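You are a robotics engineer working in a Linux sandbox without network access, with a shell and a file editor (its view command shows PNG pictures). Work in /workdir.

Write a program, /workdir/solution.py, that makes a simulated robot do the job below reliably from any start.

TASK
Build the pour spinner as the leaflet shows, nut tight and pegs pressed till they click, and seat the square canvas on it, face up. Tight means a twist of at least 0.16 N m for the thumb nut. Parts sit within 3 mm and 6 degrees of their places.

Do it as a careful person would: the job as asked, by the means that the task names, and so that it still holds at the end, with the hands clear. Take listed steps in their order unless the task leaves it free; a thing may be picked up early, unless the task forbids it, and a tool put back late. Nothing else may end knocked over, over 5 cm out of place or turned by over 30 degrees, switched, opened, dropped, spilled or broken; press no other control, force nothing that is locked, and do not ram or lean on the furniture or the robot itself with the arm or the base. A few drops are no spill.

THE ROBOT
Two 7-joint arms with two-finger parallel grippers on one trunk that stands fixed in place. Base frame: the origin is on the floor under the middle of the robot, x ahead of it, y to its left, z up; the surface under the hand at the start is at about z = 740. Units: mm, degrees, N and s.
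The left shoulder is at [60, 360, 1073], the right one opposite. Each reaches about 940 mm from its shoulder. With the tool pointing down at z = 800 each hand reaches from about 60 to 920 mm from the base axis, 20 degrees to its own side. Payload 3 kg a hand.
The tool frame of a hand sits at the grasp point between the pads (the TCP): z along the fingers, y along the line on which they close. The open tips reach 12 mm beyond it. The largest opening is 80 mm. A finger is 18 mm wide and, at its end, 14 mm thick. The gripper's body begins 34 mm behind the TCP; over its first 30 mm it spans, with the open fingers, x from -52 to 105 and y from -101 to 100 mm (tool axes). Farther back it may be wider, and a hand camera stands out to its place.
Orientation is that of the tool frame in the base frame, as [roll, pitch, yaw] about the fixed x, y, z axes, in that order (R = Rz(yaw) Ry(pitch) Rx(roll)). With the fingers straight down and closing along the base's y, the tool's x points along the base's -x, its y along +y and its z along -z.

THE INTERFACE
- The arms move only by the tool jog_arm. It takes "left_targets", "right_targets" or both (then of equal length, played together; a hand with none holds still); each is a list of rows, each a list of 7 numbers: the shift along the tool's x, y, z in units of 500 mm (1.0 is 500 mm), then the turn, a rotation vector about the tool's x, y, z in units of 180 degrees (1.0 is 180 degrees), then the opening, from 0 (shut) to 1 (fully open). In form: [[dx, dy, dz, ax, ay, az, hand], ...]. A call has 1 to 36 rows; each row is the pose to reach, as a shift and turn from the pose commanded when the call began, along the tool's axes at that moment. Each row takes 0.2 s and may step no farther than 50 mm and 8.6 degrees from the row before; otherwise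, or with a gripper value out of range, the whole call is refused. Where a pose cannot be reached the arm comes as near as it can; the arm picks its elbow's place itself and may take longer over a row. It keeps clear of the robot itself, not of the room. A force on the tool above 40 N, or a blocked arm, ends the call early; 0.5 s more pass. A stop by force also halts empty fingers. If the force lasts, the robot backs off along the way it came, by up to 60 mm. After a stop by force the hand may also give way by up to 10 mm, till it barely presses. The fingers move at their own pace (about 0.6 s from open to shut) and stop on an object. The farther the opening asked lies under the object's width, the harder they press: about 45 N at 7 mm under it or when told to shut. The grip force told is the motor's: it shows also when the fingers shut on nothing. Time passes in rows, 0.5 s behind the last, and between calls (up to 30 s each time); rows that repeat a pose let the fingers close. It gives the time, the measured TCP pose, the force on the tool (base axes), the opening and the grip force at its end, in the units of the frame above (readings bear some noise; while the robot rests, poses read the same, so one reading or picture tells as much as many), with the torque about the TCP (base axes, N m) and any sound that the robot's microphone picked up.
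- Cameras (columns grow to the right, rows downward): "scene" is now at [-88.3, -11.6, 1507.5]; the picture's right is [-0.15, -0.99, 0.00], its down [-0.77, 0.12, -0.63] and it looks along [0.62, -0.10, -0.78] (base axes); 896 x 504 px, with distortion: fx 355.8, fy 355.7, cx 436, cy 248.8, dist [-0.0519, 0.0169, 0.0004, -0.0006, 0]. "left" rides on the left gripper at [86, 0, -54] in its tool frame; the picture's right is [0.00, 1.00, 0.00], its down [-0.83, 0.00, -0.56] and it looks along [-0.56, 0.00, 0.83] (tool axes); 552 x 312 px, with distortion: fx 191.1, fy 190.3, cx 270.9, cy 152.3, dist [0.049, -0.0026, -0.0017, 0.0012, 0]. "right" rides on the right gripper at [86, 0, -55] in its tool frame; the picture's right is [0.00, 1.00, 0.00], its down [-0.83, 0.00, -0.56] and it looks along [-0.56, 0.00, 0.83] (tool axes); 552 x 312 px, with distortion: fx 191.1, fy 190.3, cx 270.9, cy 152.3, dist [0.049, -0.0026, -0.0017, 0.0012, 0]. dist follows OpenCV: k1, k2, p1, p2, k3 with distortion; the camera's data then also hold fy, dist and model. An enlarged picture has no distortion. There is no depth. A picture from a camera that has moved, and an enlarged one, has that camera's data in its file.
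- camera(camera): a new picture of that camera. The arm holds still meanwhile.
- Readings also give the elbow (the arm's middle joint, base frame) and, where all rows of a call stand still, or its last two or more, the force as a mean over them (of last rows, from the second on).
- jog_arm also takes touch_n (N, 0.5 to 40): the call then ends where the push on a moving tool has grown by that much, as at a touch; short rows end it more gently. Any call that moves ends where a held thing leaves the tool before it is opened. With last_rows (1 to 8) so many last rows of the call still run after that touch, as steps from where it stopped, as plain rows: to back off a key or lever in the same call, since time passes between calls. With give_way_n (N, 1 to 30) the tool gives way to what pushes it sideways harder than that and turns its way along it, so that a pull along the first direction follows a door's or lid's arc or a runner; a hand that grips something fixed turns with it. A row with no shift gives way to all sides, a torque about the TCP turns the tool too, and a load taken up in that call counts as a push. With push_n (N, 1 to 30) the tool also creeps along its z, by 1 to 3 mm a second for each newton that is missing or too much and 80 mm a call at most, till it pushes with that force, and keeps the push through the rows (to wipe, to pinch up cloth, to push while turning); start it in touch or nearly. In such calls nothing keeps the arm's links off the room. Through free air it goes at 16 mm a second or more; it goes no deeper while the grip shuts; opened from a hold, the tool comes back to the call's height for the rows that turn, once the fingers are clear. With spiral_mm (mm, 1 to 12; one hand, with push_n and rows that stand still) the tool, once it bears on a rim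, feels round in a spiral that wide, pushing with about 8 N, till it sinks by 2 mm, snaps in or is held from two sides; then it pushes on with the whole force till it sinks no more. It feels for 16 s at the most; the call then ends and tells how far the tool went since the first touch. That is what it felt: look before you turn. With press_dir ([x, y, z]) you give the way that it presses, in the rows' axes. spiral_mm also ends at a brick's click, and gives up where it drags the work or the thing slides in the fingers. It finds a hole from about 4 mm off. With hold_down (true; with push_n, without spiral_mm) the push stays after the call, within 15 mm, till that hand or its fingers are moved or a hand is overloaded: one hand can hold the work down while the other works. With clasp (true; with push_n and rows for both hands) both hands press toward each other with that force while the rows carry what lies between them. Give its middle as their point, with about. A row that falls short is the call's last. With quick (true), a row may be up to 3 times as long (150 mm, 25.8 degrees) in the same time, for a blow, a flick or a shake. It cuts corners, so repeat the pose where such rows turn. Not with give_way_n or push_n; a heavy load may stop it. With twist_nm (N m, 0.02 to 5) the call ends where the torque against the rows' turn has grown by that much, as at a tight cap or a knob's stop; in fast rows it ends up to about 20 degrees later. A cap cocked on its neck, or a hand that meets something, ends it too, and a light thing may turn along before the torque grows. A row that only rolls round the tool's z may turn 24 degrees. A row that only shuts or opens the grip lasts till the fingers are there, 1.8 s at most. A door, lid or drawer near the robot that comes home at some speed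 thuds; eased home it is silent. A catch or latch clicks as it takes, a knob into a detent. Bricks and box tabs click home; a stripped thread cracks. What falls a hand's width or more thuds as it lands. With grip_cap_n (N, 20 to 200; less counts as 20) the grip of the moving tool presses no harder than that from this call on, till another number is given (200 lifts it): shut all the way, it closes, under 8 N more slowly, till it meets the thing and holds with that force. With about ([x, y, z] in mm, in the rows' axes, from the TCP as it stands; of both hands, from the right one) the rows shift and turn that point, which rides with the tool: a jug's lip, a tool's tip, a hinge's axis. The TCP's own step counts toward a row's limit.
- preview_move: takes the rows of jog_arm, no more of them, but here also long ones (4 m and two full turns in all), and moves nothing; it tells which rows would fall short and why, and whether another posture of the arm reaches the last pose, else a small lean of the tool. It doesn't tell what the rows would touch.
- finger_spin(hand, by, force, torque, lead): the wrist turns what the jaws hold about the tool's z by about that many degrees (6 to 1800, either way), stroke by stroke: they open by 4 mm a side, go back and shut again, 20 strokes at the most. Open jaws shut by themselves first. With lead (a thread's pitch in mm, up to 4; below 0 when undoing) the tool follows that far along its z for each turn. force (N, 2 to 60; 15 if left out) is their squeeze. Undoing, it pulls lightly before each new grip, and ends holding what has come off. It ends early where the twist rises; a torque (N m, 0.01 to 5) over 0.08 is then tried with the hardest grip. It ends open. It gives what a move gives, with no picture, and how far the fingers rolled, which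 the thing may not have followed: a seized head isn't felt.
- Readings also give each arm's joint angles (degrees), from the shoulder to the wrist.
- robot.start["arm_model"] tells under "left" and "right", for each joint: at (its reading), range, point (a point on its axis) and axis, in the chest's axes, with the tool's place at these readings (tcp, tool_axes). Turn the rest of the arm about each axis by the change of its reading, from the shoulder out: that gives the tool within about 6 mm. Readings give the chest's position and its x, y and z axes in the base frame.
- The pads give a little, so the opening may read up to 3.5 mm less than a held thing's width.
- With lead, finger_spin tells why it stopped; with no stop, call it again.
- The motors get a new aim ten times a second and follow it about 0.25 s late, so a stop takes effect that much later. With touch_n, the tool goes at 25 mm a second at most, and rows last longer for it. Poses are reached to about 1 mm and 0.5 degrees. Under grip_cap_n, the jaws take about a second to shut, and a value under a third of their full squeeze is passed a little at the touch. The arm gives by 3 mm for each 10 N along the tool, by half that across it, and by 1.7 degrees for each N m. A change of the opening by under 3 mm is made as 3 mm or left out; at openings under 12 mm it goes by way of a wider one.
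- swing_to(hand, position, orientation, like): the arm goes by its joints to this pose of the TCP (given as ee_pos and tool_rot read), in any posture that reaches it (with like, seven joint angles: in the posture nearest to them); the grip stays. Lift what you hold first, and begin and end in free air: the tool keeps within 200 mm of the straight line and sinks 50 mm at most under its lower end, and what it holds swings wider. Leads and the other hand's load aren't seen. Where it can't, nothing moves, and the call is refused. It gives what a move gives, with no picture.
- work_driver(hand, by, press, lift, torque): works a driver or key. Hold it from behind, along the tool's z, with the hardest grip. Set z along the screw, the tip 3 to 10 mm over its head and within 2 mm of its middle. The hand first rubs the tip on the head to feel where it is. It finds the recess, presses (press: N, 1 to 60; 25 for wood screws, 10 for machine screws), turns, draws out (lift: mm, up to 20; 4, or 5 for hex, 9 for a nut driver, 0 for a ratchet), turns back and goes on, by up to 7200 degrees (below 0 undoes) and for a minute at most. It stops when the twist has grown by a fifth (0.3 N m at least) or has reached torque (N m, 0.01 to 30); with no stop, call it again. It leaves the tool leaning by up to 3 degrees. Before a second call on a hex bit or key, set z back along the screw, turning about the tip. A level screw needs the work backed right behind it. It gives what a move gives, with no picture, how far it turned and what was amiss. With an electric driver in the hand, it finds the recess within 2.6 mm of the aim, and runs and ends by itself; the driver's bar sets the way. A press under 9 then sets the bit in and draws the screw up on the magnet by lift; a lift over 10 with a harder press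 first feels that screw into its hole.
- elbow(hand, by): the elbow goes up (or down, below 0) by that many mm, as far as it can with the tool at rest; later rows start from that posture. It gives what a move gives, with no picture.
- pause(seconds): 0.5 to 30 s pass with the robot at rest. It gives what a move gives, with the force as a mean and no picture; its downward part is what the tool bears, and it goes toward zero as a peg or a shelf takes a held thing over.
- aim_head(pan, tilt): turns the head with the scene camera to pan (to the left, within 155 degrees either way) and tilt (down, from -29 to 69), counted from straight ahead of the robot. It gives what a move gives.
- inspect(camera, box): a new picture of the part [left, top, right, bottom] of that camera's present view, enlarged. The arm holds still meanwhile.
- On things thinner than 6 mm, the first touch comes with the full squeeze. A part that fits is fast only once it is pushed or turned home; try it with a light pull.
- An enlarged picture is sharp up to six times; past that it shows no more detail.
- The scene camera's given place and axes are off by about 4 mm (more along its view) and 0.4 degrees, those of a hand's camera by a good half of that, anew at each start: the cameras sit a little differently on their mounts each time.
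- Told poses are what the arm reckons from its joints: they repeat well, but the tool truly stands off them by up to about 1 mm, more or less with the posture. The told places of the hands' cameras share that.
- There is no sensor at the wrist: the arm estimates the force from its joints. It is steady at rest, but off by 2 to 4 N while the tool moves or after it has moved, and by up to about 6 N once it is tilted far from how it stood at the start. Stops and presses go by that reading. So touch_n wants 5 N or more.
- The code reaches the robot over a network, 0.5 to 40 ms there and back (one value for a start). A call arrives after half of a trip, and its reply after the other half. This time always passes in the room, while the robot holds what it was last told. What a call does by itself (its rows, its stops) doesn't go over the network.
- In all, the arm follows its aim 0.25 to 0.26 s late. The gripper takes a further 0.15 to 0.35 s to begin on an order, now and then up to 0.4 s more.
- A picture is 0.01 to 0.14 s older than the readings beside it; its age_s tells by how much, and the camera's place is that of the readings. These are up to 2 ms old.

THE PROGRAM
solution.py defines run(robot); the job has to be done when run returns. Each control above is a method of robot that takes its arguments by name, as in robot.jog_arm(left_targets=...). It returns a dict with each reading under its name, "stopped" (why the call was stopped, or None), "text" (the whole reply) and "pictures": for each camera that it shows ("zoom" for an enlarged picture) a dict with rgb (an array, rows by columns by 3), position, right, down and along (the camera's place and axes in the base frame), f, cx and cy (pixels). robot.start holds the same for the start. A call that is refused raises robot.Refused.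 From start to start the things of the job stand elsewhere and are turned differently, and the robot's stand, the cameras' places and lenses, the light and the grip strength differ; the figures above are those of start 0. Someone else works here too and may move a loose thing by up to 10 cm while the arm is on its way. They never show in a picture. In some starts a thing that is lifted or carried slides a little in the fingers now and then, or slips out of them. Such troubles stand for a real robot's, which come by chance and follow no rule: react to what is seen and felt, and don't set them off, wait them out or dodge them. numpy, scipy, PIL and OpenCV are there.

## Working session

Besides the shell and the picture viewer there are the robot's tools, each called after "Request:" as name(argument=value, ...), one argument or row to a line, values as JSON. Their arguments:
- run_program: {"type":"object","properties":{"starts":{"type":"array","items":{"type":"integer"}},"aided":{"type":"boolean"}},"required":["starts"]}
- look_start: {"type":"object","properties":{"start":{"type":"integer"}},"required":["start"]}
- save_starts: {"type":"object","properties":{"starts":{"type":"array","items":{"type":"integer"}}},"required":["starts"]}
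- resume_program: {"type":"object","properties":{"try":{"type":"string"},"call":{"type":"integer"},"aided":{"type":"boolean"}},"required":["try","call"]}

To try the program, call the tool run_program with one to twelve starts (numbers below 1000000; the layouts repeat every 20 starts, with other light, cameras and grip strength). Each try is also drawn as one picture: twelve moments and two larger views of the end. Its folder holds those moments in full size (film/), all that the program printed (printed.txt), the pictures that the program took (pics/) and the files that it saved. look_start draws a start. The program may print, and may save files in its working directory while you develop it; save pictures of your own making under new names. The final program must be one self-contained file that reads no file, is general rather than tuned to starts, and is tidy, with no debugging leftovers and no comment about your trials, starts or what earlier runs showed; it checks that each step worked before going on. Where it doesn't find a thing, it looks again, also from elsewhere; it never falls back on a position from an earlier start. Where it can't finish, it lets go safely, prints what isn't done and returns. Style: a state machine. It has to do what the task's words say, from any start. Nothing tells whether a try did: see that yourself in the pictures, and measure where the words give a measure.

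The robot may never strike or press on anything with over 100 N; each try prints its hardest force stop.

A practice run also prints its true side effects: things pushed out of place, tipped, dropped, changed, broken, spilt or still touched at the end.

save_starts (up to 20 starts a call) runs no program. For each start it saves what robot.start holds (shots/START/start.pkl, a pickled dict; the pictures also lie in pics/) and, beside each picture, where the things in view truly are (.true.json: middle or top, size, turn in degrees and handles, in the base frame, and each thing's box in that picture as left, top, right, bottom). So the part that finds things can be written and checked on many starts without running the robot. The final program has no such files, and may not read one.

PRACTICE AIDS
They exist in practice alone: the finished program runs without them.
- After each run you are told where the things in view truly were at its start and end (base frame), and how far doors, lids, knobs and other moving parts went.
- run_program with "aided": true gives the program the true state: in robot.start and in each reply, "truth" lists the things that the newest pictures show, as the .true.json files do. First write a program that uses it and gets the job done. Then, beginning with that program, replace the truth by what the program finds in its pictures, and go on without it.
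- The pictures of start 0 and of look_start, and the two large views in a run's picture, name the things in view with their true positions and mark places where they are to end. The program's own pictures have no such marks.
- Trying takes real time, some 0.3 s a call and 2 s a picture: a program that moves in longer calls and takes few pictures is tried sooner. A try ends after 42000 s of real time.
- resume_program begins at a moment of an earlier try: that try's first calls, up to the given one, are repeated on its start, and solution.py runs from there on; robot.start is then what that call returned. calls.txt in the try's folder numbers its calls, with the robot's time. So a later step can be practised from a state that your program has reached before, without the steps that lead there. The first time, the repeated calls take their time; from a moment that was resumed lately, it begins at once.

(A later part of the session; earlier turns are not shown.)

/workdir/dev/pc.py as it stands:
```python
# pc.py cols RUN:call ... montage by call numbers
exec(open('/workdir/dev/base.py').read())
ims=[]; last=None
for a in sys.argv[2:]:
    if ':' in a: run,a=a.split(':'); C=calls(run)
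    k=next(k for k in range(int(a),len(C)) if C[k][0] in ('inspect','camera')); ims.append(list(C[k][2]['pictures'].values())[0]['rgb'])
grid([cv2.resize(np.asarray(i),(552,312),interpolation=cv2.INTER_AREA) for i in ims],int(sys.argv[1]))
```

Request:
run_program(
  starts=[125,126,127,128,129,140,141,142,143,144,145,146],
  aided=true,
)

```text
start 125: the program ran to its end; ended at 1288 s after 658 calls; force stops 0; side effects: none; picture: runs/027_start125/film.png
truly, at the start (base frame, mm): thrust ring middle [513.0, 107.0, 746.0], turned -169.0 degrees; slotted hub middle [436.0, -265.0, 754.0], turned -165.0 degrees; blue spinner arm middle [686.0, 3.0, 753.0], turned -3.0 degrees; orange spinner arm middle [740.0, 90.0, 753.0], turned 2.0 degrees; square canvas middle [712.0, -378.0, 783.0], turned -120.0 degrees; thumb nut middle [594.0, 78.0, 747.0], turned 9.0 degrees; canvas peg middle [498.0, -124.0, 752.0], turned 50.0 degrees; canvas peg middle [522.0, -208.0, 752.0], turned 88.0 degrees; canvas peg middle [490.0, -54.0, 752.0], turned 15.0 degrees; canvas peg middle [551.0, -81.0, 752.0], turned -4.0 degrees; long whisk middle [735.0, 183.0, 841.0], turned -90.0 degrees; battery cap middle [610.0, 185.0, 752.0], turned -90.0 degrees; green mixing beaker middle [610.0, 270.0, 779.0], turned -90.0 degrees; red-tipped battery middle [735.0, 235.0, 771.0], turned -90.0 degrees; whisk holder middle [735.0, 230.0, 814.0], turned -90.0 degrees; red-tipped battery middle [735.0, 280.0, 771.0], turned -90.0 degrees
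truly, at the end (base frame, mm): slotted hub middle [710.0, -140.0, 790.0], turned 136.0 degrees; blue spinner arm middle [710.0, -140.0, 805.0], turned 135.0 degrees; orange spinner arm middle [710.0, -140.0, 805.0], turned -135.0 degrees; square canvas middle [710.0, -140.0, 837.0], turned -90.0 degrees; thumb nut middle [710.0, -140.0, 817.0], turned 100.0 degrees; canvas peg middle [648.0, -78.0, 823.0], turned 140.0 degrees; canvas peg middle [772.0, -77.0, 823.0], turned 50.0 degrees; canvas peg middle [648.0, -202.0, 823.0], turned 48.0 degrees; mixer arm middle [585.0, 584.0, 750.0], turned -90.0 degrees; green mixing beaker middle [610.0, 270.0, 779.0], turned -90.0 degrees; mixer stand base middle [695.0, 424.0, 764.0], turned -90.0 degrees
steps done 10 cpu 195

start 126: the program ran to its end; ended at 1563 s after 842 calls; force stops 1, the hardest at 40 N; side effects: none; picture: runs/027_start126/film.png
truly, at the start (base frame, mm): thrust ring middle [491.0, 193.0, 746.0], turned 173.0 degrees; slotted hub middle [478.0, -109.0, 754.0], turned 28.0 degrees; blue spinner arm middle [621.0, 106.0, 753.0], turned 6.0 degrees; orange spinner arm middle [344.0, -21.0, 753.0], turned 64.0 degrees; square canvas middle [590.0, -284.0, 783.0], turned -89.0 degrees; thumb nut middle [737.0, -23.0, 747.0], turned 27.0 degrees; canvas peg middle [448.0, 104.0, 752.0], turned 17.0 degrees; canvas peg middle [605.0, 180.0, 752.0], turned -99.0 degrees; canvas peg middle [602.0, 57.0, 752.0], turned 180.0 degrees; canvas peg middle [453.0, -312.0, 752.0], turned 132.0 degrees; long whisk middle [635.0, 283.0, 841.0], turned -90.0 degrees; red-tipped battery middle [635.0, 335.0, 771.0], turned -90.0 degrees; whisk holder middle [635.0, 330.0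, 814.0], turned -90.0 degrees; red-tipped battery middle [635.0, 380.0, 771.0], turned -90.0 degrees; green mixing beaker middle [510.0, 370.0, 779.0], turned -90.0 degrees; battery cap middle [510.0, 285.0, 752.0], turned -90.0 degrees
truly, at the end (base frame, mm): slotted hub middle [610.0, -40.0, 790.0], turned -45.0 degrees; blue spinner arm middle [610.0, -41.0, 805.0], turned -45.0 degrees; orange spinner arm middle [610.0, -40.0, 805.0], turned 45.0 degrees; square canvas middle [610.0, -41.0, 837.0], turned -90.0 degrees; thumb nut middle [610.0, -40.0, 817.0], turned 107.0 degrees; canvas peg middle [548.0, 21.0, 823.0], turned 106.0 degrees; canvas peg middle [548.0, -102.0, 823.0], turned 32.0 degrees; green mixing beaker middle [510.0, 370.0, 779.0], turned -90.0 degrees; mixer stand base middle [595.0, 524.0, 764.0], turned -90.0 degrees; mixer arm middle [485.0, 684.0, 750.0], turned -90.0 degrees; long whisk middle [635.0, 283.0, 841.0], turned -90.0 degrees; battery cap middle [510.0, 285.0, 752.0], turned -90.0 degrees; red-tipped battery middle [635.0, 380.0, 771.0], turned -90.0 degrees; red-tipped battery middle [635.0, 335.0, 771.0], turned -90.0 degrees; whisk holder middle [635.0, 330.0, 814.0], turned -90.0 degrees; canvas rest middle [590.0, -282.0, 757.0], turned -88.0 degrees
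[398] offer peg: the part slipped out of the fingers
[560] grasp peg: the part slipped out of the fingers
steps done 10 cpu 211

start 127: the program ran to its end; ended at 974 s after 474 calls; force stops 0; side effects: none; picture: runs/027_start127/film.png
truly, at the start (base frame, mm): thrust ring middle [393.0, -126.0, 746.0], turned 87.0 degrees; slotted hub middle [426.0, 4.0, 754.0], turned 142.0 degrees; blue spinner arm middle [628.0, 9.0, 753.0], turned -4.0 degrees; orange spinner arm middle [684.0, 97.0, 753.0], turned 6.0 degrees; square canvas middle [625.0, -398.0, 783.0], turned -74.0 degrees; thumb nut middle [667.0, -254.0, 747.0], turned 140.0 degrees; canvas peg middle [452.0, -199.0, 752.0], turned 43.0 degrees; canvas peg middle [336.0, 41.0, 752.0], turned 83.0 degrees; canvas peg middle [530.0, -288.0, 752.0], turned 151.0 degrees; canvas peg middle [386.0, -210.0, 752.0], turned -160.0 degrees; long whisk middle [635.0, 183.0, 841.0], turned -90.0 degrees; spinner base middle [610.0, -140.0, 780.0], turned -90.0 degrees; battery cap middle [510.0, 185.0, 752.0], turned -90.0 degrees; canvas rest middle [625.0, -398.0, 757.0], turned -74.0 degrees; whisk holder middle [635.0, 230.0, 814.0], turned -90.0 degrees; red-tipped battery middle [635.0, 235.0, 771.0], turned -90.0 degrees
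truly, at the end (base frame, mm): thrust ring middle [610.0, -140.0, 770.0], turned 136.0 degrees; slotted hub middle [610.0, -139.0, 790.0], turned 135.0 degrees; blue spinner arm middle [611.0, -140.0, 805.0], turned -45.0 degrees; orange spinner arm middle [610.0, -140.0, 805.0], turned 45.0 degrees; square canvas middle [610.0, -139.0, 837.0], turned -90.0 degrees; canvas peg middle [672.0, -202.0, 823.0], turned 148.0 degrees; canvas peg middle [672.0, -78.0, 823.0], turned 48.0 degrees; canvas peg middle [548.0, -201.0, 823.0], turned 117.0 degrees; canvas peg middle [549.0, -77.0, 823.0], turned 123.0 degrees; mixer arm middle [485.0, 584.0, 750.0], turned -90.0 degrees; mixer stand base middle [595.0, 425.0, 764.0], turned -90.0 degrees; green mixing beaker middle [510.0, 270.0, 779.0], turned -90.0 degrees; canvas rest middle [625.0, -406.0, 757.0], turned -77.0 degrees; red-tipped battery middle [635.0, 280.0, 771.0], turned -90.0 degrees
steps done 10 cpu 116

start 128: the program ran to its end; ended at 919 s after 476 calls; force stops 0; side effects: none; picture: runs/027_start128/film.png
truly, at the start (base frame, mm): thrust ring middle [728.0, -16.0, 746.0], turned 30.0 degrees; slotted hub middle [368.0, -46.0, 754.0], turned -113.0 degrees; blue spinner arm middle [617.0, 84.0, 753.0], turned -4.0 degrees; orange spinner arm middle [421.0, 117.0, 753.0], turned 110.0 degrees; square canvas middle [602.0, -269.0, 783.0], turned -112.0 degrees; thumb nut middle [586.0, 219.0, 747.0], turned -123.0 degrees; canvas peg middle [435.0, -103.0, 752.0], turned -89.0 degrees; canvas peg middle [665.0, 139.0, 752.0], turned -74.0 degrees; canvas peg middle [708.0, -108.0, 752.0], turned -90.0 degrees; canvas peg middle [487.0, -81.0, 752.0], turned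 -35.0 degrees; long whisk middle [635.0, 283.0, 841.0], turned -90.0 degrees; battery cap middle [510.0, 285.0, 752.0], turned -90.0 degrees; green mixing beaker middle [510.0, 370.0, 779.0], turned -90.0 degrees; whisk holder middle [635.0, 330.0, 814.0], turned -90.0 degrees; red-tipped battery middle [635.0, 335.0, 771.0], turned -90.0 degrees; canvas rest middle [602.0, -269.0, 757.0], turned -112.0 degrees
truly, at the end (base frame, mm): thrust ring middle [610.0, -40.0, 770.0], turned 91.0 degrees; slotted hub middle [610.0, -39.0, 790.0], turned -135.0 degrees; blue spinner arm middle [610.0, -40.0, 805.0], turned 134.0 degrees; orange spinner arm middle [610.0, -40.0, 805.0], turned 45.0 degrees; square canvas middle [611.0, -40.0, 837.0], turned -91.0 degrees; thumb nut middle [610.0, -40.0, 817.0], turned -48.0 degrees; canvas peg middle [549.0, 23.0, 823.0], turned 10.0 degrees; canvas peg middle [672.0, -102.0, 823.0], turned 118.0 degrees; canvas peg middle [547.0, -101.0, 823.0], turned -55.0 degrees; canvas peg middle [672.0, 22.0, 823.0], turned -146.0 degrees; green mixing beaker middle [510.0, 370.0, 779.0], turned -90.0 degrees; mixer stand base middle [595.0, 524.0, 764.0], turned -90.0 degrees; mixer arm middle [485.0, 684.0, 750.0], turned -90.0 degrees; long whisk middle [635.0, 283.0, 841.0], turned -90.0 degrees; battery cap middle [510.0, 285.0, 752.0], turned -90.0 degrees; red-tipped battery middle [635.0, 380.0, 771.0], turned -90.0 degrees
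[299] offer peg: the part slipped out of the fingers
[320] offer peg: the part slipped out of the fingers
steps done 10 cpu 87

start 129: the program ran to its end; ended at 788 s after 413 calls; force stops 0; side effects: none; picture: runs/027_start129/film.png
truly, at the start (base frame, mm): thrust ring middle [485.0, -205.0, 746.0], turned -84.0 degrees; slotted hub middle [486.0, 1.0, 754.0], turned -72.0 degrees; blue spinner arm middle [570.0, 98.0, 753.0], turned 3.0 degrees; orange spinner arm middle [629.0, 197.0, 753.0], turned -1.0 degrees; square canvas middle [624.0, -311.0, 783.0], turned -70.0 degrees; thumb nut middle [406.0, 107.0, 747.0], turned -178.0 degrees; canvas peg middle [364.0, 52.0, 752.0], turned -39.0 degrees; canvas peg middle [382.0, 162.0, 752.0], turned 150.0 degrees; canvas peg middle [549.0, -160.0, 752.0], turned -76.0 degrees; canvas peg middle [488.0, -93.0, 752.0], turned -72.0 degrees; long whisk middle [635.0, 283.0, 841.0], turned -90.0 degrees; spinner base middle [610.0, -40.0, 780.0], turned -90.0 degrees; battery cap middle [510.0, 285.0, 752.0], turned -90.0 degrees; canvas rest middle [624.0, -311.0, 757.0], turned -70.0 degrees; green mixing beaker middle [510.0, 370.0, 779.0], turned -90.0 degrees; whisk holder middle [635.0, 330.0, 814.0], turned -90.0 degrees
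truly, at the end (base frame, mm): thrust ring middle [610.0, -40.0, 770.0], turned -24.0 degrees; slotted hub middle [610.0, -39.0, 790.0], turned -46.0 degrees; blue spinner arm middle [610.0, -40.0, 805.0], turned 134.0 degrees; orange spinner arm middle [610.0, -39.0, 805.0], turned -136.0 degrees; square canvas middle [610.0, -39.0, 837.0], turned -91.0 degrees; thumb nut middle [610.0, -40.0, 817.0], turned -135.0 degrees; canvas peg middle [548.0, 23.0, 823.0], turned -60.0 degrees; canvas peg middle [547.0, -100.0, 823.0], turned 48.0 degrees; canvas peg middle [673.0, 21.0, 823.0], turned -148.0 degrees; canvas peg middle [671.0, -102.0, 823.0], turned 133.0 degrees; green mixing beaker middle [510.0, 370.0, 779.0], turned -90.0 degrees; mixer stand base middle [595.0, 524.0, 764.0], turned -90.0 degrees; mixer arm middle [485.0, 684.0, 750.0], turned -90.0 degrees; long whisk middle [635.0, 283.0, 841.0], turned -90.0 degrees; battery cap middle [510.0, 285.0, 752.0], turned -90.0 degrees; red-tipped battery middle [635.0, 380.0, 771.0], turned -90.0 degrees
steps done 10 cpu 76

start 140: the program ran to its end; ended at 983 s after 486 calls; force stops 0; side effects: none; picture: runs/027_start140/film.png
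truly, at the start (base frame, mm): thrust ring middle [392.0, 100.0, 746.0], turned 77.0 degrees; slotted hub middle [373.0, -226.0, 754.0], turned 141.0 degrees; blue spinner arm middle [567.0, 65.0, 753.0], turned -1.0 degrees; orange spinner arm middle [630.0, 115.0, 753.0], turned 3.0 degrees; square canvas middle [630.0, -332.0, 783.0], turned -93.0 degrees; thumb nut middle [488.0, -221.0, 747.0], turned -94.0 degrees; canvas peg middle [662.0, 168.0, 752.0], turned 112.0 degrees; canvas peg middle [356.0, -45.0, 752.0], turned 66.0 degrees; canvas peg middle [722.0, -133.0, 752.0], turned -120.0 degrees; canvas peg middle [461.0, -343.0, 752.0], turned 35.0 degrees; long whisk middle [635.0, 233.0, 841.0], turned -90.0 degrees; canvas rest middle [630.0, -332.0, 757.0], turned -93.0 degrees; battery cap middle [510.0, 235.0, 752.0], turned -90.0 degrees; green mixing beaker middle [510.0, 320.0, 779.0], turned -90.0 degrees; spinner base middle [610.0, -90.0, 780.0], turned -90.0 degrees; red-tipped battery middle [635.0, 285.0, 771.0], turned -90.0 degrees
truly, at the end (base frame, mm): thrust ring middle [610.0, -89.0, 770.0], turned 107.0 degrees; slotted hub middle [610.0, -89.0, 790.0], turned 135.0 degrees; blue spinner arm middle [610.0, -89.0, 805.0], turned 135.0 degrees; orange spinner arm middle [610.0, -89.0, 805.0], turned -135.0 degrees; square canvas middle [611.0, -90.0, 837.0], turned -90.0 degrees; thumb nut middle [610.0, -90.0, 817.0], turned 41.0 degrees; canvas peg middle [672.0, -151.0, 823.0], turned 119.0 degrees; canvas peg middle [548.0, -150.0, 823.0], turned 124.0 degrees; canvas peg middle [672.0, -27.0, 822.0], turned 100.0 degrees; canvas peg middle [548.0, -27.0, 823.0], turned 121.0 degrees; mixer arm middle [485.0, 634.0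, 750.0], turned -90.0 degrees; green mixing beaker middle [510.0, 320.0, 779.0], turned -90.0 degrees; mixer stand base middle [595.0, 474.0, 764.0], turned -90.0 degrees; long whisk middle [635.0, 233.0, 841.0], turned -90.0 degrees; red-tipped battery middle [635.0, 330.0, 771.0], turned -90.0 degrees; canvas rest middle [630.0, -334.0, 757.0], turned -93.0 degrees
steps done 10 cpu 104

start 141: the program ran to its end; ended at 984 s after 472 calls; force stops 0; side effects: none; picture: runs/027_start141/film.png
truly, at the start (base frame, mm): thrust ring middle [426.0, -182.0, 746.0], turned -27.0 degrees; slotted hub middle [499.0, -421.0, 754.0], turned -130.0 degrees; blue spinner arm middle [608.0, 2.0, 753.0], turned 3.0 degrees; orange spinner arm middle [568.0, 77.0, 753.0], turned 4.0 degrees; square canvas middle [646.0, -412.0, 783.0], turned -89.0 degrees; thumb nut middle [393.0, -326.0, 747.0], turned 157.0 degrees; canvas peg middle [444.0, -33.0, 752.0], turned 119.0 degrees; canvas peg middle [350.0, 16.0, 752.0], turned 69.0 degrees; canvas peg middle [617.0, -282.0, 752.0], turned 164.0 degrees; canvas peg middle [495.0, -264.0, 752.0], turned -27.0 degrees; battery cap middle [510.0, 185.0, 752.0], turned -90.0 degrees; canvas rest middle [646.0, -412.0, 757.0], turned -89.0 degrees; green mixing beaker middle [510.0, 270.0, 779.0], turned -90.0 degrees; whisk holder middle [635.0, 230.0, 814.0], turned -90.0 degrees; red-tipped battery middle [635.0, 235.0, 771.0], turned -90.0 degrees; spinner base middle [610.0, -140.0, 780.0], turned -90.0 degrees
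truly, at the end (base frame, mm): thrust ring middle [610.0, -139.0, 770.0], turned 16.0 degrees; slotted hub middle [610.0, -139.0, 790.0], turned -45.0 degrees; blue spinner arm middle [610.0, -139.0, 805.0], turned -45.0 degrees; orange spinner arm middle [610.0, -139.0, 805.0], turned -135.0 degrees; square canvas middle [610.0, -140.0, 837.0], turned -91.0 degrees; thumb nut middle [610.0, -140.0, 817.0], turned -112.0 degrees; canvas peg middle [548.0, -77.0, 823.0], turned 14.0 degrees; canvas peg middle [548.0, -201.0, 823.0], turned 44.0 degrees; canvas peg middle [673.0, -78.0, 823.0], turned -106.0 degrees; mixer arm middle [485.0, 584.0, 750.0], turned -90.0 degrees; mixer stand base middle [595.0, 424.0, 764.0], turned -90.0 degrees; green mixing beaker middle [510.0, 270.0, 779.0], turned -90.0 degrees; canvas rest middle [646.0, -415.0, 757.0], turned -88.0 degrees; red-tipped battery middle [635.0, 280.0, 771.0], turned -90.0 degrees
[37] grasp ring: the part slipped out of the fingers
steps done 10 cpu 168

start 142: the program ran to its end; ended at 913 s after 445 calls; force stops 0; side effects: none; picture: runs/027_start142/film.png
truly, at the start (base frame, mm): thrust ring middle [456.0, 34.0, 746.0], turned 75.0 degrees; slotted hub middle [367.0, -168.0, 754.0], turned -87.0 degrees; blue spinner arm middle [606.0, 94.0, 753.0], turned 3.0 degrees; orange spinner arm middle [719.0, 148.0, 753.0], turned 0.0 degrees; square canvas middle [592.0, -260.0, 783.0], turned -87.0 degrees; thumb nut middle [587.0, 218.0, 747.0], turned 114.0 degrees; canvas peg middle [437.0, 129.0, 752.0], turned 66.0 degrees; canvas peg middle [495.0, 174.0, 752.0], turned 74.0 degrees; canvas peg middle [401.0, 26.0, 752.0], turned -34.0 degrees; canvas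 peg middle [501.0, -120.0, 752.0], turned 132.0 degrees; long whisk middle [635.0, 283.0, 841.0], turned -90.0 degrees; canvas rest middle [592.0, -260.0, 757.0], turned -87.0 degrees; battery cap middle [510.0, 285.0, 752.0], turned -90.0 degrees; green mixing beaker middle [510.0, 370.0, 779.0], turned -90.0 degrees; red-tipped battery middle [635.0, 335.0, 771.0], turned -90.0 degrees; whisk holder middle [635.0, 330.0, 814.0], turned -90.0 degrees
truly, at the end (base frame, mm): slotted hub middle [610.0, -39.0, 790.0], turned -107.0 degrees; blue spinner arm middle [610.0, -39.0, 805.0], turned 164.0 degrees; orange spinner arm middle [610.0, -39.0, 805.0], turned -108.0 degrees; square canvas middle [592.0, -260.0, 783.0], turned -87.0 degrees; thumb nut middle [610.0, -40.0, 817.0], turned 144.0 degrees; canvas peg middle [583.0, -123.0, 823.0], turned 56.0 degrees; canvas peg middle [665.0, -135.0, 752.0], turned 174.0 degrees; canvas peg middle [526.0, -15.0, 823.0], turned -12.0 degrees; canvas peg middle [636.0, 44.0, 823.0], turned 55.0 degrees; green mixing beaker middle [510.0, 370.0, 779.0], turned -90.0 degrees; mixer stand base middle [595.0, 525.0, 764.0], turned -90.0 degrees; mixer arm middle [485.0, 684.0, 750.0], turned -90.0 degrees; long whisk middle [635.0, 283.0, 841.0], turned -90.0 degrees; battery cap middle [510.0, 285.0, 752.0], turned -90.0 degrees; red-tipped battery middle [635.0, 380.0, 771.0], turned -90.0 degrees; red-tipped battery middle [635.0, 335.0, 771.0], turned -90.0 degrees
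Not fitted: peg, canvas. Last trouble: the hand cannot get at a peg.
steps done 8 cpu 112

start 143: the program ran to its end; ended at 1240 s after 622 calls; force stops 0; side effects: none; picture: runs/027_start143/film.png
truly, at the start (base frame, mm): thrust ring middle [725.0, -84.0, 746.0], turned -39.0 degrees; slotted hub middle [412.0, -371.0, 754.0], turned 147.0 degrees; blue spinner arm middle [597.0, -10.0, 753.0], turned 11.0 degrees; orange spinner arm middle [701.0, 78.0, 753.0], turned -165.0 degrees; square canvas middle [606.0, -396.0, 783.0], turned -69.0 degrees; thumb nut middle [448.0, -39.0, 747.0], turned -128.0 degrees; canvas peg middle [527.0, 84.0, 752.0], turned 8.0 degrees; canvas peg middle [432.0, 81.0, 752.0], turned -125.0 degrees; canvas peg middle [484.0, -135.0, 752.0], turned 180.0 degrees; canvas peg middle [498.0, -201.0, 752.0], turned -71.0 degrees; long whisk middle [635.0, 183.0, 841.0], turned -90.0 degrees; red-tipped battery middle [635.0, 235.0, 771.0], turned -90.0 degrees; whisk holder middle [635.0, 230.0, 814.0], turned -90.0 degrees; green mixing beaker middle [510.0, 270.0, 779.0], turned -90.0 degrees; battery cap middle [510.0, 185.0, 752.0], turned -90.0 degrees; red-tipped battery middle [635.0, 280.0, 771.0], turned -90.0 degrees
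truly, at the end (base frame, mm): slotted hub middle [610.0, -140.0, 790.0], turned -135.0 degrees; blue spinner arm middle [611.0, -141.0, 805.0], turned -45.0 degrees; orange spinner arm middle [610.0, -140.0, 805.0], turned -135.0 degrees; square canvas middle [611.0, -140.0, 837.0], turned -91.0 degrees; canvas peg middle [673.0, -78.0, 823.0], turned -136.0 degrees; canvas peg middle [548.0, -202.0, 823.0], turned 58.0 degrees; canvas peg middle [549.0, -78.0, 823.0], turned 120.0 degrees; mixer arm middle [485.0, 584.0, 750.0], turned -90.0 degrees; mixer stand base middle [595.0, 425.0, 764.0], turned -90.0 degrees; green mixing beaker middle [510.0, 270.0, 779.0], turned -90.0 degrees; canvas rest middle [607.0, -396.0, 757.0], turned -69.0 degrees; red-tipped battery middle [635.0, 280.0, 771.0], turned -90.0 degrees
[35] grasp ring: the fingers met something on their way down
steps done 10 cpu 191

start 144: the program ran to its end; ended at 2501 s after 1263 calls; force stops 0; side effects: none; picture: runs/027_start144/film.png
truly, at the start (base frame, mm): thrust ring middle [442.0, 115.0, 746.0], turned 33.0 degrees; slotted hub middle [359.0, -206.0, 754.0], turned -105.0 degrees; blue spinner arm middle [632.0, 27.0, 753.0], turned -5.0 degrees; orange spinner arm middle [622.0, 101.0, 753.0], turned -2.0 degrees; square canvas middle [686.0, -299.0, 783.0], turned -95.0 degrees; thumb nut middle [716.0, 155.0, 747.0], turned 29.0 degrees; canvas peg middle [539.0, -130.0, 752.0], turned -29.0 degrees; canvas peg middle [413.0, -64.0, 752.0], turned -69.0 degrees; canvas peg middle [555.0, -220.0, 752.0], turned 72.0 degrees; canvas peg middle [521.0, -50.0, 752.0], turned -16.0 degrees; long whisk middle [685.0, 233.0, 841.0], turned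 -90.0 degrees; battery cap middle [560.0, 235.0, 752.0], turned -90.0 degrees; green mixing beaker middle [560.0, 320.0, 779.0], turned -90.0 degrees; whisk holder middle [685.0, 280.0, 814.0], turned -90.0 degrees; red-tipped battery middle [685.0, 285.0, 771.0], turned -90.0 degrees; canvas rest middle [686.0, -299.0, 757.0], turned -95.0 degrees
truly, at the end (base frame, mm): thrust ring middle [660.0, -90.0, 770.0], turned 63.0 degrees; slotted hub middle [660.0, -90.0, 790.0], turned -136.0 degrees; blue spinner arm middle [661.0, -91.0, 805.0], turned 134.0 degrees; orange spinner arm middle [660.0, -90.0, 805.0], turned 44.0 degrees; square canvas middle [695.0, -298.0, 783.0], turned -93.0 degrees; thumb nut middle [660.0, -90.0, 817.0], turned 92.0 degrees; canvas peg middle [723.0, -29.0, 823.0], turned -169.0 degrees; canvas peg middle [722.0, -154.0, 823.0], turned 175.0 degrees; canvas peg middle [598.0, -152.0, 823.0], turned 18.0 degrees; canvas peg middle [599.0, -28.0, 823.0], turned 118.0 degrees; mixer arm middle [535.0, 634.0, 750.0], turned -90.0 degrees; green mixing beaker middle [560.0, 320.0, 779.0], turned -90.0 degrees; mixer stand base middle [645.0, 474.0, 764.0], turned -90.0 degrees
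[572] take_canvas canvas: the canvas is not where it was
[619] take_canvas canvas: the canvas is not where it was
Not fitted: canvas. Last trouble: the canvas is not where it was.
steps done 9 cpu 1289

start 145: the program ran to its end; ended at 1001 s after 488 calls; force stops 0; side effects: none; picture: runs/027_start145/film.png
truly, at the start (base frame, mm): thrust ring middle [513.0, 107.0, 746.0], turned -169.0 degrees; slotted hub middle [436.0, -265.0, 754.0], turned -165.0 degrees; blue spinner arm middle [686.0, 3.0, 753.0], turned -3.0 degrees; orange spinner arm middle [740.0, 90.0, 753.0], turned 2.0 degrees; square canvas middle [712.0, -378.0, 783.0], turned -120.0 degrees; thumb nut middle [594.0, 78.0, 747.0], turned 9.0 degrees; canvas peg middle [498.0, -124.0, 752.0], turned 50.0 degrees; canvas peg middle [522.0, -208.0, 752.0], turned 88.0 degrees; canvas peg middle [490.0, -54.0, 752.0], turned 15.0 degrees; canvas peg middle [551.0, -81.0, 752.0], turned -4.0 degrees; long whisk middle [735.0, 183.0, 841.0], turned -90.0 degrees; canvas rest middle [712.0, -378.0, 757.0], turned -120.0 degrees; green mixing beaker middle [610.0, 270.0, 779.0], turned -90.0 degrees; battery cap middle [610.0, 185.0, 752.0], turned -90.0 degrees; red-tipped battery middle [735.0, 235.0, 771.0], turned -90.0 degrees; whisk holder middle [735.0, 230.0, 814.0], turned -90.0 degrees
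truly, at the end (base frame, mm): slotted hub middle [710.0, -139.0, 790.0], turned -135.0 degrees; blue spinner arm middle [710.0, -139.0, 805.0], turned 135.0 degrees; orange spinner arm middle [710.0, -139.0, 805.0], turned -136.0 degrees; square canvas middle [710.0, -139.0, 837.0], turned -90.0 degrees; thumb nut middle [710.0, -140.0, 817.0], turned 100.0 degrees; canvas peg middle [647.0, -201.0, 823.0], turned 103.0 degrees; canvas peg middle [772.0, -202.0, 823.0], turned 171.0 degrees; canvas peg middle [648.0, -77.0, 823.0], turned 91.0 degrees; mixer arm middle [585.0, 584.0, 750.0], turned -90.0 degrees; green mixing beaker middle [610.0, 270.0, 779.0], turned -90.0 degrees; mixer stand base middle [695.0, 424.0, 764.0], turned -90.0 degrees
[227] grasp peg: the fingers did not close on the part
[408] grasp peg: the part slipped out of the fingers
steps done 10 cpu 148

start 146: the program ran to its end; ended at 1041 s after 519 calls; force stops 0; side effects: none; picture: runs/027_start146/film.png
truly, at the start (base frame, mm): thrust ring middle [491.0, 193.0, 746.0], turned 173.0 degrees; slotted hub middle [478.0, -109.0, 754.0], turned 28.0 degrees; blue spinner arm middle [621.0, 106.0, 753.0], turned 6.0 degrees; orange spinner arm middle [344.0, -21.0, 753.0], turned 64.0 degrees; square canvas middle [590.0, -284.0, 783.0], turned -89.0 degrees; thumb nut middle [737.0, -23.0, 747.0], turned 27.0 degrees; canvas peg middle [448.0, 104.0, 752.0], turned 17.0 degrees; canvas peg middle [605.0, 180.0, 752.0], turned -99.0 degrees; canvas peg middle [602.0, 57.0, 752.0], turned 180.0 degrees; canvas peg middle [453.0, -312.0, 752.0], turned 132.0 degrees; long whisk middle [635.0, 283.0, 841.0], turned -90.0 degrees; red-tipped battery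 middle [635.0, 335.0, 771.0], turned -90.0 degrees; whisk holder middle [635.0, 330.0, 814.0], turned -90.0 degrees; canvas rest middle [590.0, -284.0, 757.0], turned -89.0 degrees; red-tipped battery middle [635.0, 380.0, 771.0], turned -90.0 degrees; battery cap middle [510.0, 285.0, 752.0], turned -90.0 degrees
truly, at the end (base frame, mm): thrust ring middle [610.0, -40.0, 770.0], turned -174.0 degrees; slotted hub middle [610.0, -40.0, 790.0], turned -46.0 degrees; blue spinner arm middle [610.0, -40.0, 805.0], turned -45.0 degrees; orange spinner arm middle [610.0, -40.0, 805.0], turned 44.0 degrees; square canvas middle [610.0, -40.0, 837.0], turned -91.0 degrees; thumb nut middle [610.0, -40.0, 817.0], turned 144.0 degrees; canvas peg middle [672.0, -102.0, 823.0], turned 147.0 degrees; canvas peg middle [548.0, 22.0, 823.0], turned 125.0 degrees; canvas peg middle [672.0, 21.0, 823.0], turned 33.0 degrees; canvas peg middle [547.0, -102.0, 823.0], turned -172.0 degrees; green mixing beaker middle [510.0, 370.0, 779.0], turned -90.0 degrees; mixer stand base middle [595.0, 524.0, 764.0], turned -90.0 degrees; mixer arm middle [485.0, 684.0, 750.0], turned -90.0 degrees; long whisk middle [635.0, 283.0, 841.0], turned -90.0 degrees; battery cap middle [510.0, 285.0, 752.0], turned -90.0 degrees; red-tipped battery middle [635.0, 380.0, 771.0], turned -90.0 degrees
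[340] set_down peg: the part slipped out of the fingers
steps done 10 cpu 118
```

```bash
cd /workdir; cat dev/lg.sh; cat dev/tr.sh; sh dev/lg.sh 027_start144 545 640 200 | head -70
```

```text
#!/bin/bash
# lg.sh RUN A B [width]
awk -F'[][]' -v a=$2 -v b=$3 '$2>=a && $2<=b' /workdir/runs/$1*/dev.txt | sed -E 's/ +/ /g; s/([0-9]\.[0-9])[0-9] /\1 /g' | grep -v -E "^\[[0-9]+\] (find_parts [a-z ]+ $|choose|refine find_parts)" | cut -c1-${4:-130}
#!/bin/bash
# tr.sh RUN FROM TO [j]  : trace lines (with j: keep joints)
f=$(ls -d /workdir/runs/$1* | head -1)/trace.txt
if [ -z "$4" ]; then J='s/\[[^][]*, [^][]*, [^][]*, [^][]*, [^][]*, [^][]*, [^][]*\]//'; else J=''; fi
awk -v a=$2 -v b=$3 '$1>=a && $1<=b' $f | sed -e "s/'[a-z]*_targets'/n/" -e "$J" -e "s/, 'press_dir': \[[^]]*\]//" -e "s/[a-z]* joints allow a turn about the tool's z of: \[[^]]*\]//" -e 's/the force on the tool changed by as much as was asked.*/TOUCH/' -e "s/'//g" -e 's/, /,/g' -e 's/jog_arm/jog/' -e 's/  */ /g' | cut -c1-${W:-330}
[555] refine identify canvas s=0.7 at [ 692.8 -296.7 773.4] d=[-0.3 4.9 -2.13] r=[0. 0.4 1.8]
[555] clumps [[691.0, -296.0, 786.0], [736.0, -238.0, 854.0]]
[555] refine_any fit canvas s=0.7 [ 692.8 -296.6 773.42] rv[ 0.6 -0. 176.6]
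[555] refine_any fit canvas s=0.7 [ 692.8 -296.6 773.43] rv[ 0.5 0. 176.6]
[555] refine_any fit canvas s=0.7 [ 692.8 -296.6 773.43] rv[ -0.3 0.3 -93.4]
[555] refine_any fit canvas s=0.7 [ 692.8 -296.6 773.43] rv[ -0.3 0.3 -93.4]
[555] clumps [[691.0, -296.0, 786.0], [736.0, -238.0, 854.0]]
[555] refine_any fit canvas s=0.7 [ 692.8 -296.6 773.42] rv[ 0.6 -0. 176.6]
[555] refine_any fit canvas s=0.7 [ 692.8 -296.6 773.43] rv[ 0.5 0. 176.6]
[555] refine_any fit canvas s=0.7 [ 692.8 -296.6 773.43] rv[ -0.3 0.3 -93.4]
[555] refine_any fit canvas s=0.7 [ 692.8 -296.6 773.43] rv[ -0.3 0.3 -93.4]
[555] refine_any measure_cross s=0.6 [660.2 -87.9 740.14] rv[ 0.3 -0.1 -0.6]
[555] refine_any measure_cross s=0.5 [660.2 -88.0 740.27] rv[ 0.2 -0. -0.5]
[555] cpu 100.7
[555] == next_step canvas 
[555] == take_canvas canvas 
[559] refine_any find_flat base s=0.5 [657.6 -90.1 740.29] rv[-0. 0. -0.]
[560] refine_any measure_spinner base s=0.5 [658.1 -89.8 740.29] rv[-0. 0. 0.]
[561] refine_any measure_cross s=0.6 [659.3 -89.7 740.5 ] rv[ 0.1 -0.5 0.5]
[561] refine_any measure_cross s=0.6 [658.9 -89.9 740.28] rv[-0. -0.1 0.5]
[564] refine measure_base base s=0.9 at [658.6 -89.9 740.3] d=[ 0.4 -0.0 0.02] r=[ 0. -0. 0.]
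[568] refine measure_base base s=0.8 at [658.7 -90. 740.3] d=[ 0.0 -0.1 -0.01] r=[ 0. -0. -0.]
[569] refine measure_base base s=0.8 at [658.7 -90. 740.2] d=[ 0.0 -0. -0.07] r=[ 0. -0. -0.]
[572] refine_any measure_canvas canvas s=0.6 [ 692.2 -296.6 773.43] rv[ 0. 0.4 -3.3]
[572] TROUBLE the canvas is not where it was
[572] == recover canvas 
[576] == review canvas 
[576] == search canvas 
[595] clumps [[689.0, -293.0, 789.0], [813.0, 270.0, 813.0], [723.0, -678.0, 823.0], [629.0, -195.0, 846.0], [675.0, 244.0, 836.0]]
[595] == examine canvas 
[610] refine identify canvas s=0.4 at [ 690.4 -294.8 778.5] d=[ 1.6 -2.1 -2.91] r=[ 4. 1.2 -1.2]
[610] clumps [[691.0, -298.0, 786.0], [671.0, -222.0, 839.0], [637.0, -222.0, 853.0], [735.0, -234.0, 854.0]]
[610] refine_any fit canvas s=0.7 [ 692.4 -297.3 789.25] rv[-130.8 -123.3 0.6]
[610] refine_any fit canvas s=0.7 [ 692.4 -297.3 789.25] rv[-130.8 -123.3 0.6]
[610] refine_any fit canvas s=0.7 [ 692.4 -297.3 789.25] rv[ -5.3 -179.5 0.1]
[610] refine_any fit canvas s=0.7 [ 692.4 -297.3 789.25] rv[ -5.3 -179.5 0.1]
[610] clumps [[691.0, -298.0, 786.0], [671.0, -222.0, 839.0], [637.0, -222.0, 853.0], [735.0, -234.0, 854.0]]
[610] refine_any fit canvas s=0.7 [ 692.4 -297.3 789.25] rv[-130.8 -123.3 0.6]
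[610] refine_any fit canvas s=0.7 [ 692.4 -297.3 789.25] rv[-130.8 -123.3 0.6]
[610] refine_any fit canvas s=0.7 [ 692.4 -297.3 789.25] rv[ -5.3 -179.5 0.1]
[610] refine_any fit canvas s=0.7 [ 692.4 -297.3 789.25] rv[ -5.3 -179.5 0.1]
[610] refine_any measure_cross s=0.6 [659.6 -88.6 739.54] rv[ 0.2 0. -0.5]
[610] refine_any measure_cross s=0.6 [659.7 -88.8 740.22] rv[ 0.2 -0. -0.6]
[610] cpu 64.9
[610] == next_step canvas 
[610] == take_canvas canvas 
[614] refine_any find_flat base s=0.5 [657.4 -91.0 740.28] rv[-0. 0. -0.]
[615] refine_any measure_spinner base s=0.5 [657.7 -90.6 740.25] rv[-0. 0. -0.]
[616] refine_any measure_cross s=0.6 [659.1 -90.4 740.1 ] rv[ 0.1 -0.4 0.7]
[616] refine_any measure_cross s=0.6 [658.6 -90.5 740.28] rv[ 0. -0.1 0.7]
[619] refine_any measure_canvas canvas s=0.6 [ 692.0 -297.1 773.29] rv[ 0.3 0.4 86.7]
[619] TROUBLE the canvas is not where it was
[619] == recover canvas 
[623] == review canvas 
[623] == search canvas 
```

```bash
cd /workdir && grep -n -i "force" runs/027_start126/trace.txt | head; grep -n SABOT runs/027_start126/dev.txt; grep -n -i "above 40\|force" runs/027_start126/calls.txt | head
```

```text
295:295 504.1 jog_arm r {'right_targets': 13, 'touch_n': 6} [581.2, -69.0, 814.0] [-179.8, 0.4, -135.1] [0.3, 0.3, -0.7] 23.8 30.7 [30.2, 30.9, -0.9, 116.9, 0.7, 31.7, -16.2] right joints allow a turn about the tool's z of: [170.0, -230.0] | stopped in row 12 (right hand): the force on the tool changed by as much as was asked; the commanded pose now lies on the row's line, as far along as the tool got
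318:318 546.2 jog_arm r {'right_targets': 6, 'touch_n': 6} [610.2, -40.9, 831.8] [-179.9, 0.0, -44.5] [1.7, 0.0, -0.2] 29.2 30.6 [13.5, 35.5, 17.4, 107.3, -15.9, 39.5, -95.2] right joints allow a turn about the tool's z of: [250.0, -130.0] | stopped in row 4 (right hand): the force on the tool changed by as much as was asked; the commanded pose now lies on the row's line, as far along as the tool got
319:319 612.8 finger_spin r {'hand': 'right', 'by': 1800, 'lead': 1.25, 'force': 15, 'torque': 0.27} [610.0, -40.3, 829.0] [-179.4, 0.0, 85.1] [1.7, -1.6, -1.9] 45.4 0.0 [45.6, 35.8, -16.3, 106.8, 15.4, 40.0, 115.1] fingers rolled: 1130.0 | strokes: 7
323:323 693.6 finger_spin r {'hand': 'right', 'by': 1800, 'lead': 1.25, 'force': 15, 'torque': 0.27} [610.0, -40.5, 827.3] [-179.4, 0.2, -119.0] [0.6, 0.9, -1.2] 44.3 0.0 [22.9, 34.7, 7.7, 107.9, -7.8, 37.5, -25.7] fingers rolled: 1014.0 | strokes: 8 | stopped: the twist at the wrist rose to the torque asked for
359:359 753.9 jog_arm r {'right_targets': 5, 'touch_n': 6} [672.7, 21.9, 825.0] [179.8, 0.0, -135.0] [1.5, -0.2, 0.8] 23.0 30.9 [36.2, 48.3, -5.4, 82.9, 5.6, 49.1, -16.1] right joints allow a turn about the tool's z of: [150.0, -220.0] | stopped in row 5 (right hand): the force on the tool changed by as much as was asked; the commanded pose now lies on the row's line, as far along as the tool got
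559:559 1050.3 jog_arm r {'right_targets': 1} [468.9, 35.3, 754.5] [-180.0, 0.0, -44.9] [0.6, -1.1, -0.7] 23.0 30.7 [43.9, 35.9, 0.2, 120.6, -0.4, 23.5, -90.8] right joints allow a turn about the tool's z of: [250.0, -160.0] | stops so far: 1, the hardest at 40 N | stopped in row 1 (right hand): the force on the tool passed its limit at 40 N (the readings are from after the stop); the commanded pose is now the measured one
689:689 1252.3 jog_arm r {'right_targets': 6, 'touch_n': 6} [547.2, -103.8, 827.8] [180.0, 0.1, -135.8] [1.8, 0.9, -1.3] 23.0 31.4 [40.8, 24.3, -12.3, 126.9, 10.4, 29.6, -23.7] right joints allow a turn about the tool's z of: [170.0, -230.0] | stops so far: 1, the hardest at 40 N | stopped in row 5 (right hand): the force on the tool changed by as much as was asked; the commanded pose now lies on the row's line, as far along as the tool got
76:[89] SABOTAGED
```

```bash
cd /workdir && sh dev/lg.sh 027_start144 0 556 160 | grep -v "refine_any\|refine measure\|cpu" | awk 'NR<400' | grep "==\|SABOT\|TROUBLE" | awk '{printf "%s ", $0} END {print ""}' | sed 's/ == / /g' | fold -w 220; python3 dev/pc.py 2 027_start144:572 027_start144:619
```

```text
[0] survey  [30] next_step  [30] approach ring [439.9 115.2 740.28] rv[0. 0. 0.] [33] grasp ring [440.7 113.1 740.28] rv[-0. 0. 0.] [37] offer ring  [40] insert ring  [43] let_go ring  [46] check ring  [47] next_step rin
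g  [47] approach hub [ 355.1 -206.6 740.27] rv[ 0. 0. 74.4] [50] grasp hub [ 358.7 -207.8 740.11] rv[-0. 0. 74.3] [54] offer hub  [57] insert hub  [63] let_go hub  [66] check hub  [67] approach peg [415.0 -77.5 752.28] r
v[-83.3 59. 83.3] [70] grasp peg [417.8 -78.8 752.35] rv[-84. 58.4 84. ] [85] SABOTAGED [85] search peg  [104] examine peg  [119] examine peg  [136] examine peg  [153] examine peg  [170] examine peg  [187] examine peg  [
196] examine peg  [204] examine peg  [210] examine peg  [222] examine peg  [231] examine peg  [240] next_step peg  [240] approach peg [ 548.2 -138.0 752.28] rv[-110.9 28.8 110.9] [243] grasp peg [ 551.7 -138.4 752.31] rv
[-110.6 29.3 110.6] [247] set_down peg  [252] next_step peg  [252] approach peg [ 555.4 -206.9 752.28] rv[ 82.2 59.9 -82.2] [255] grasp peg [ 558.9 -207.0 752.29] rv[ 83. 59.3 -83. ] [259] set_down peg  [264] next_step p
eg  [264] approach blue arm [630.5 26.2 740.26] rv[ 0. -0. 174.6] [267] grasp blue arm [631.6 25.9 740.18] rv[ 0. -0. 174.5] [271] offer blue arm  [278] insert blue arm  [281] let_go blue arm  [284] check blue arm  [285]
 next_step blue arm  [285] approach orange arm [621.2 100.6 740.27] rv[ 0. -0. 177.8] [288] grasp orange arm [620.8 100.5 740.19] rv[ 0. -0. 177.8] [292] offer orange arm  [298] insert orange arm  [302] let_go orange arm
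  [305] check orange arm  [306] next_step orange arm  [306] approach nut [714.8 154.6 740.28] rv[-0. -0. -0.] [309] grasp nut [713.7 153.1 740.23] rv[-0. 0. 0.] [313] set_down nut  [318] next_step nut  [318] approach nut
 [ 450.1 -121.4 740.28] rv[0. 0. 4.9] [321] grasp nut [ 450.1 -119.6 740.23] rv[-0. 0. -0.] [325] offer nut  [328] insert nut  [332] screw_down nut  [339] let_go nut  [342] check nut  [343] next_step nut  [343] approach 
peg [440.9 21.4 740.28] rv[ 0. 0. 100.1] [346] grasp peg [442.0 19.9 740.22] rv[-0. -0. 0.] [350] offer peg  [356] insert peg  [362] press_home peg  [372] let_go peg  [375] check peg  [376] next_step peg  [376] approach 
peg [531.9 -54.1 752.28] rv[-118.5 17. 118.5] [379] grasp peg [534.3 -54.7 752.43] rv[-118.3 17.3 118.3] [383] set_down peg  [389] next_step peg  [389] approach peg [465.3 0.5 740.28] rv[ 0. 0. -79.9] [392] grasp peg [46
5.0 0.6 740.3 ] rv[ -0. -0. -79.9] [396] offer peg  [402] insert peg  [405] press_home peg  [415] let_go peg  [418] check peg  [419] next_step peg  [419] approach peg [374.8 101.6 752.51] rv[ 83.1 59.2 -82.9] [422] grasp
 peg [376.4 99.6 752.2 ] rv[ 82.9 59.4 -82.9] [426] set_down peg  [431] next_step peg  [431] approach peg [465.3 0.7 740.28] rv[ 0. 0. -80.1] [434] grasp peg [466.3 0.1 740.3 ] rv[ -0. -0. -80.1] [438] offer peg  [444] i
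nsert peg  [448] press_home peg  [458] let_go peg  [461] check peg  [462] next_step peg  [462] approach peg [ 728.4 -381.6 739.97] rv[-0.6 0.1 -0. ] [462] make_room peg  [469] examine peg  [481] next_step peg  [481] appr
oach peg [ 728.3 -381.1 740.15] rv[ -0.4 0.2 -160. ] [484] grasp peg [ 728.3 -381.1 740.15] rv[ -0.4 0.2 -160. ] [488] set_down peg  [493] next_step peg  [493] approach peg [416.1 45.4 740.28] rv[ -0. -0. -160.1] [496] g
rasp peg [416.7 46.4 740.31] rv[ -0. -0. -160.1] [500] offer peg  [506] insert peg  [512] press_home peg  [523] let_go peg  [526] check peg  [527] next_step peg  [527] take_canvas canvas  [536] make_room canvas  [540] ex
amine canvas  [555] next_step canvas  [555] take_canvas canvas  
```

View /workdir/pics/m.png

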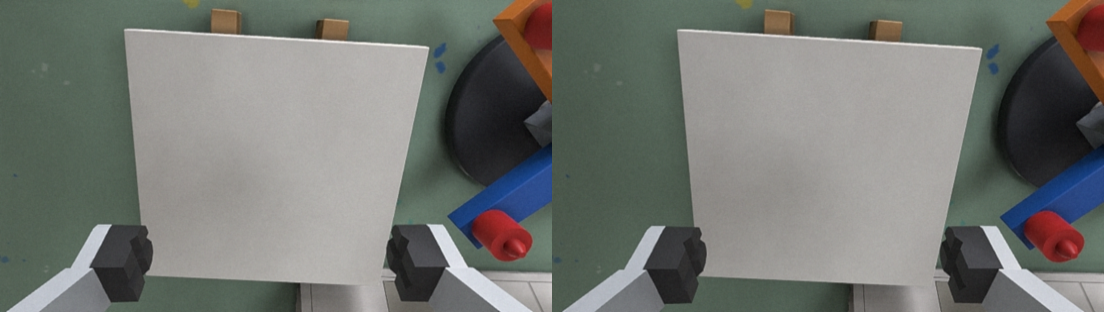

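```bash
cd /workdir && grep -n -i "calib\|mount" runs/027_start144/dev.txt | cut -c1-200 | head -12; sh dev/lg.sh 027_start144 527 541 170; grep -h "measure_canvas" runs/02[1-7]*/dev.txt | sed -E 's/.*s=([0-9.]+).*/\1/' | sort | uniq -c | awk '{printf "%s:%s ", $2, $1} END {print ""}'
```

```text
3:[7]    refine_any calibrate  s=0.99 [ 0.72  1.25 -0.53] rv[-0.  0.  0.]
4:[15]    refine_any calibrate  s=1.00 [-2.91 -0.29  7.01] rv[ 0.  0. -0.]
[527] refine_any check peg s=0.9 [ 721.2 -154.4 809.8 ] rv[ -0. 0.1 -105.8]
[527] == next_step peg 
[527] == take_canvas canvas 
[531] refine_any find_flat base s=0.5 [657.4 -90.2 740.29] rv[-0. 0. -0.]
[532] refine_any measure_spinner base s=0.5 [657.8 -89.8 740.28] rv[-0. 0. -0.]
[533] refine_any measure_cross s=0.6 [659.1 -89.7 740.26] rv[ 0.1 -0.4 0.7]
[533] refine_any measure_cross s=0.6 [658.7 -89.8 740.28] rv[-0. -0.1 0.6]
[536] refine_any measure_canvas canvas s=1.0 [ 686.0 -267.4 775.53] rv[ 0. 0. -5.2]
[536] plan_scoop None
[536] == make_room canvas 
[536] stroke right cost 20.7 tuck 0 [ 664.8 -153.7 795.03] rv[ 16.6 -179.2 -0. ] to [ 672. -192. 795.]
[540] == examine canvas 
0.59:1 0.61:1 0.62:2 0.63:12 0.64:2 0.66:1 0.67:1 0.68:1 0.69:2 0.70:2 0.85:1 0.86:1 0.90:2 0.92:1 0.95:1 0.96:1 0.97:6 0.98:10 0.99:13 1.00:99 
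```

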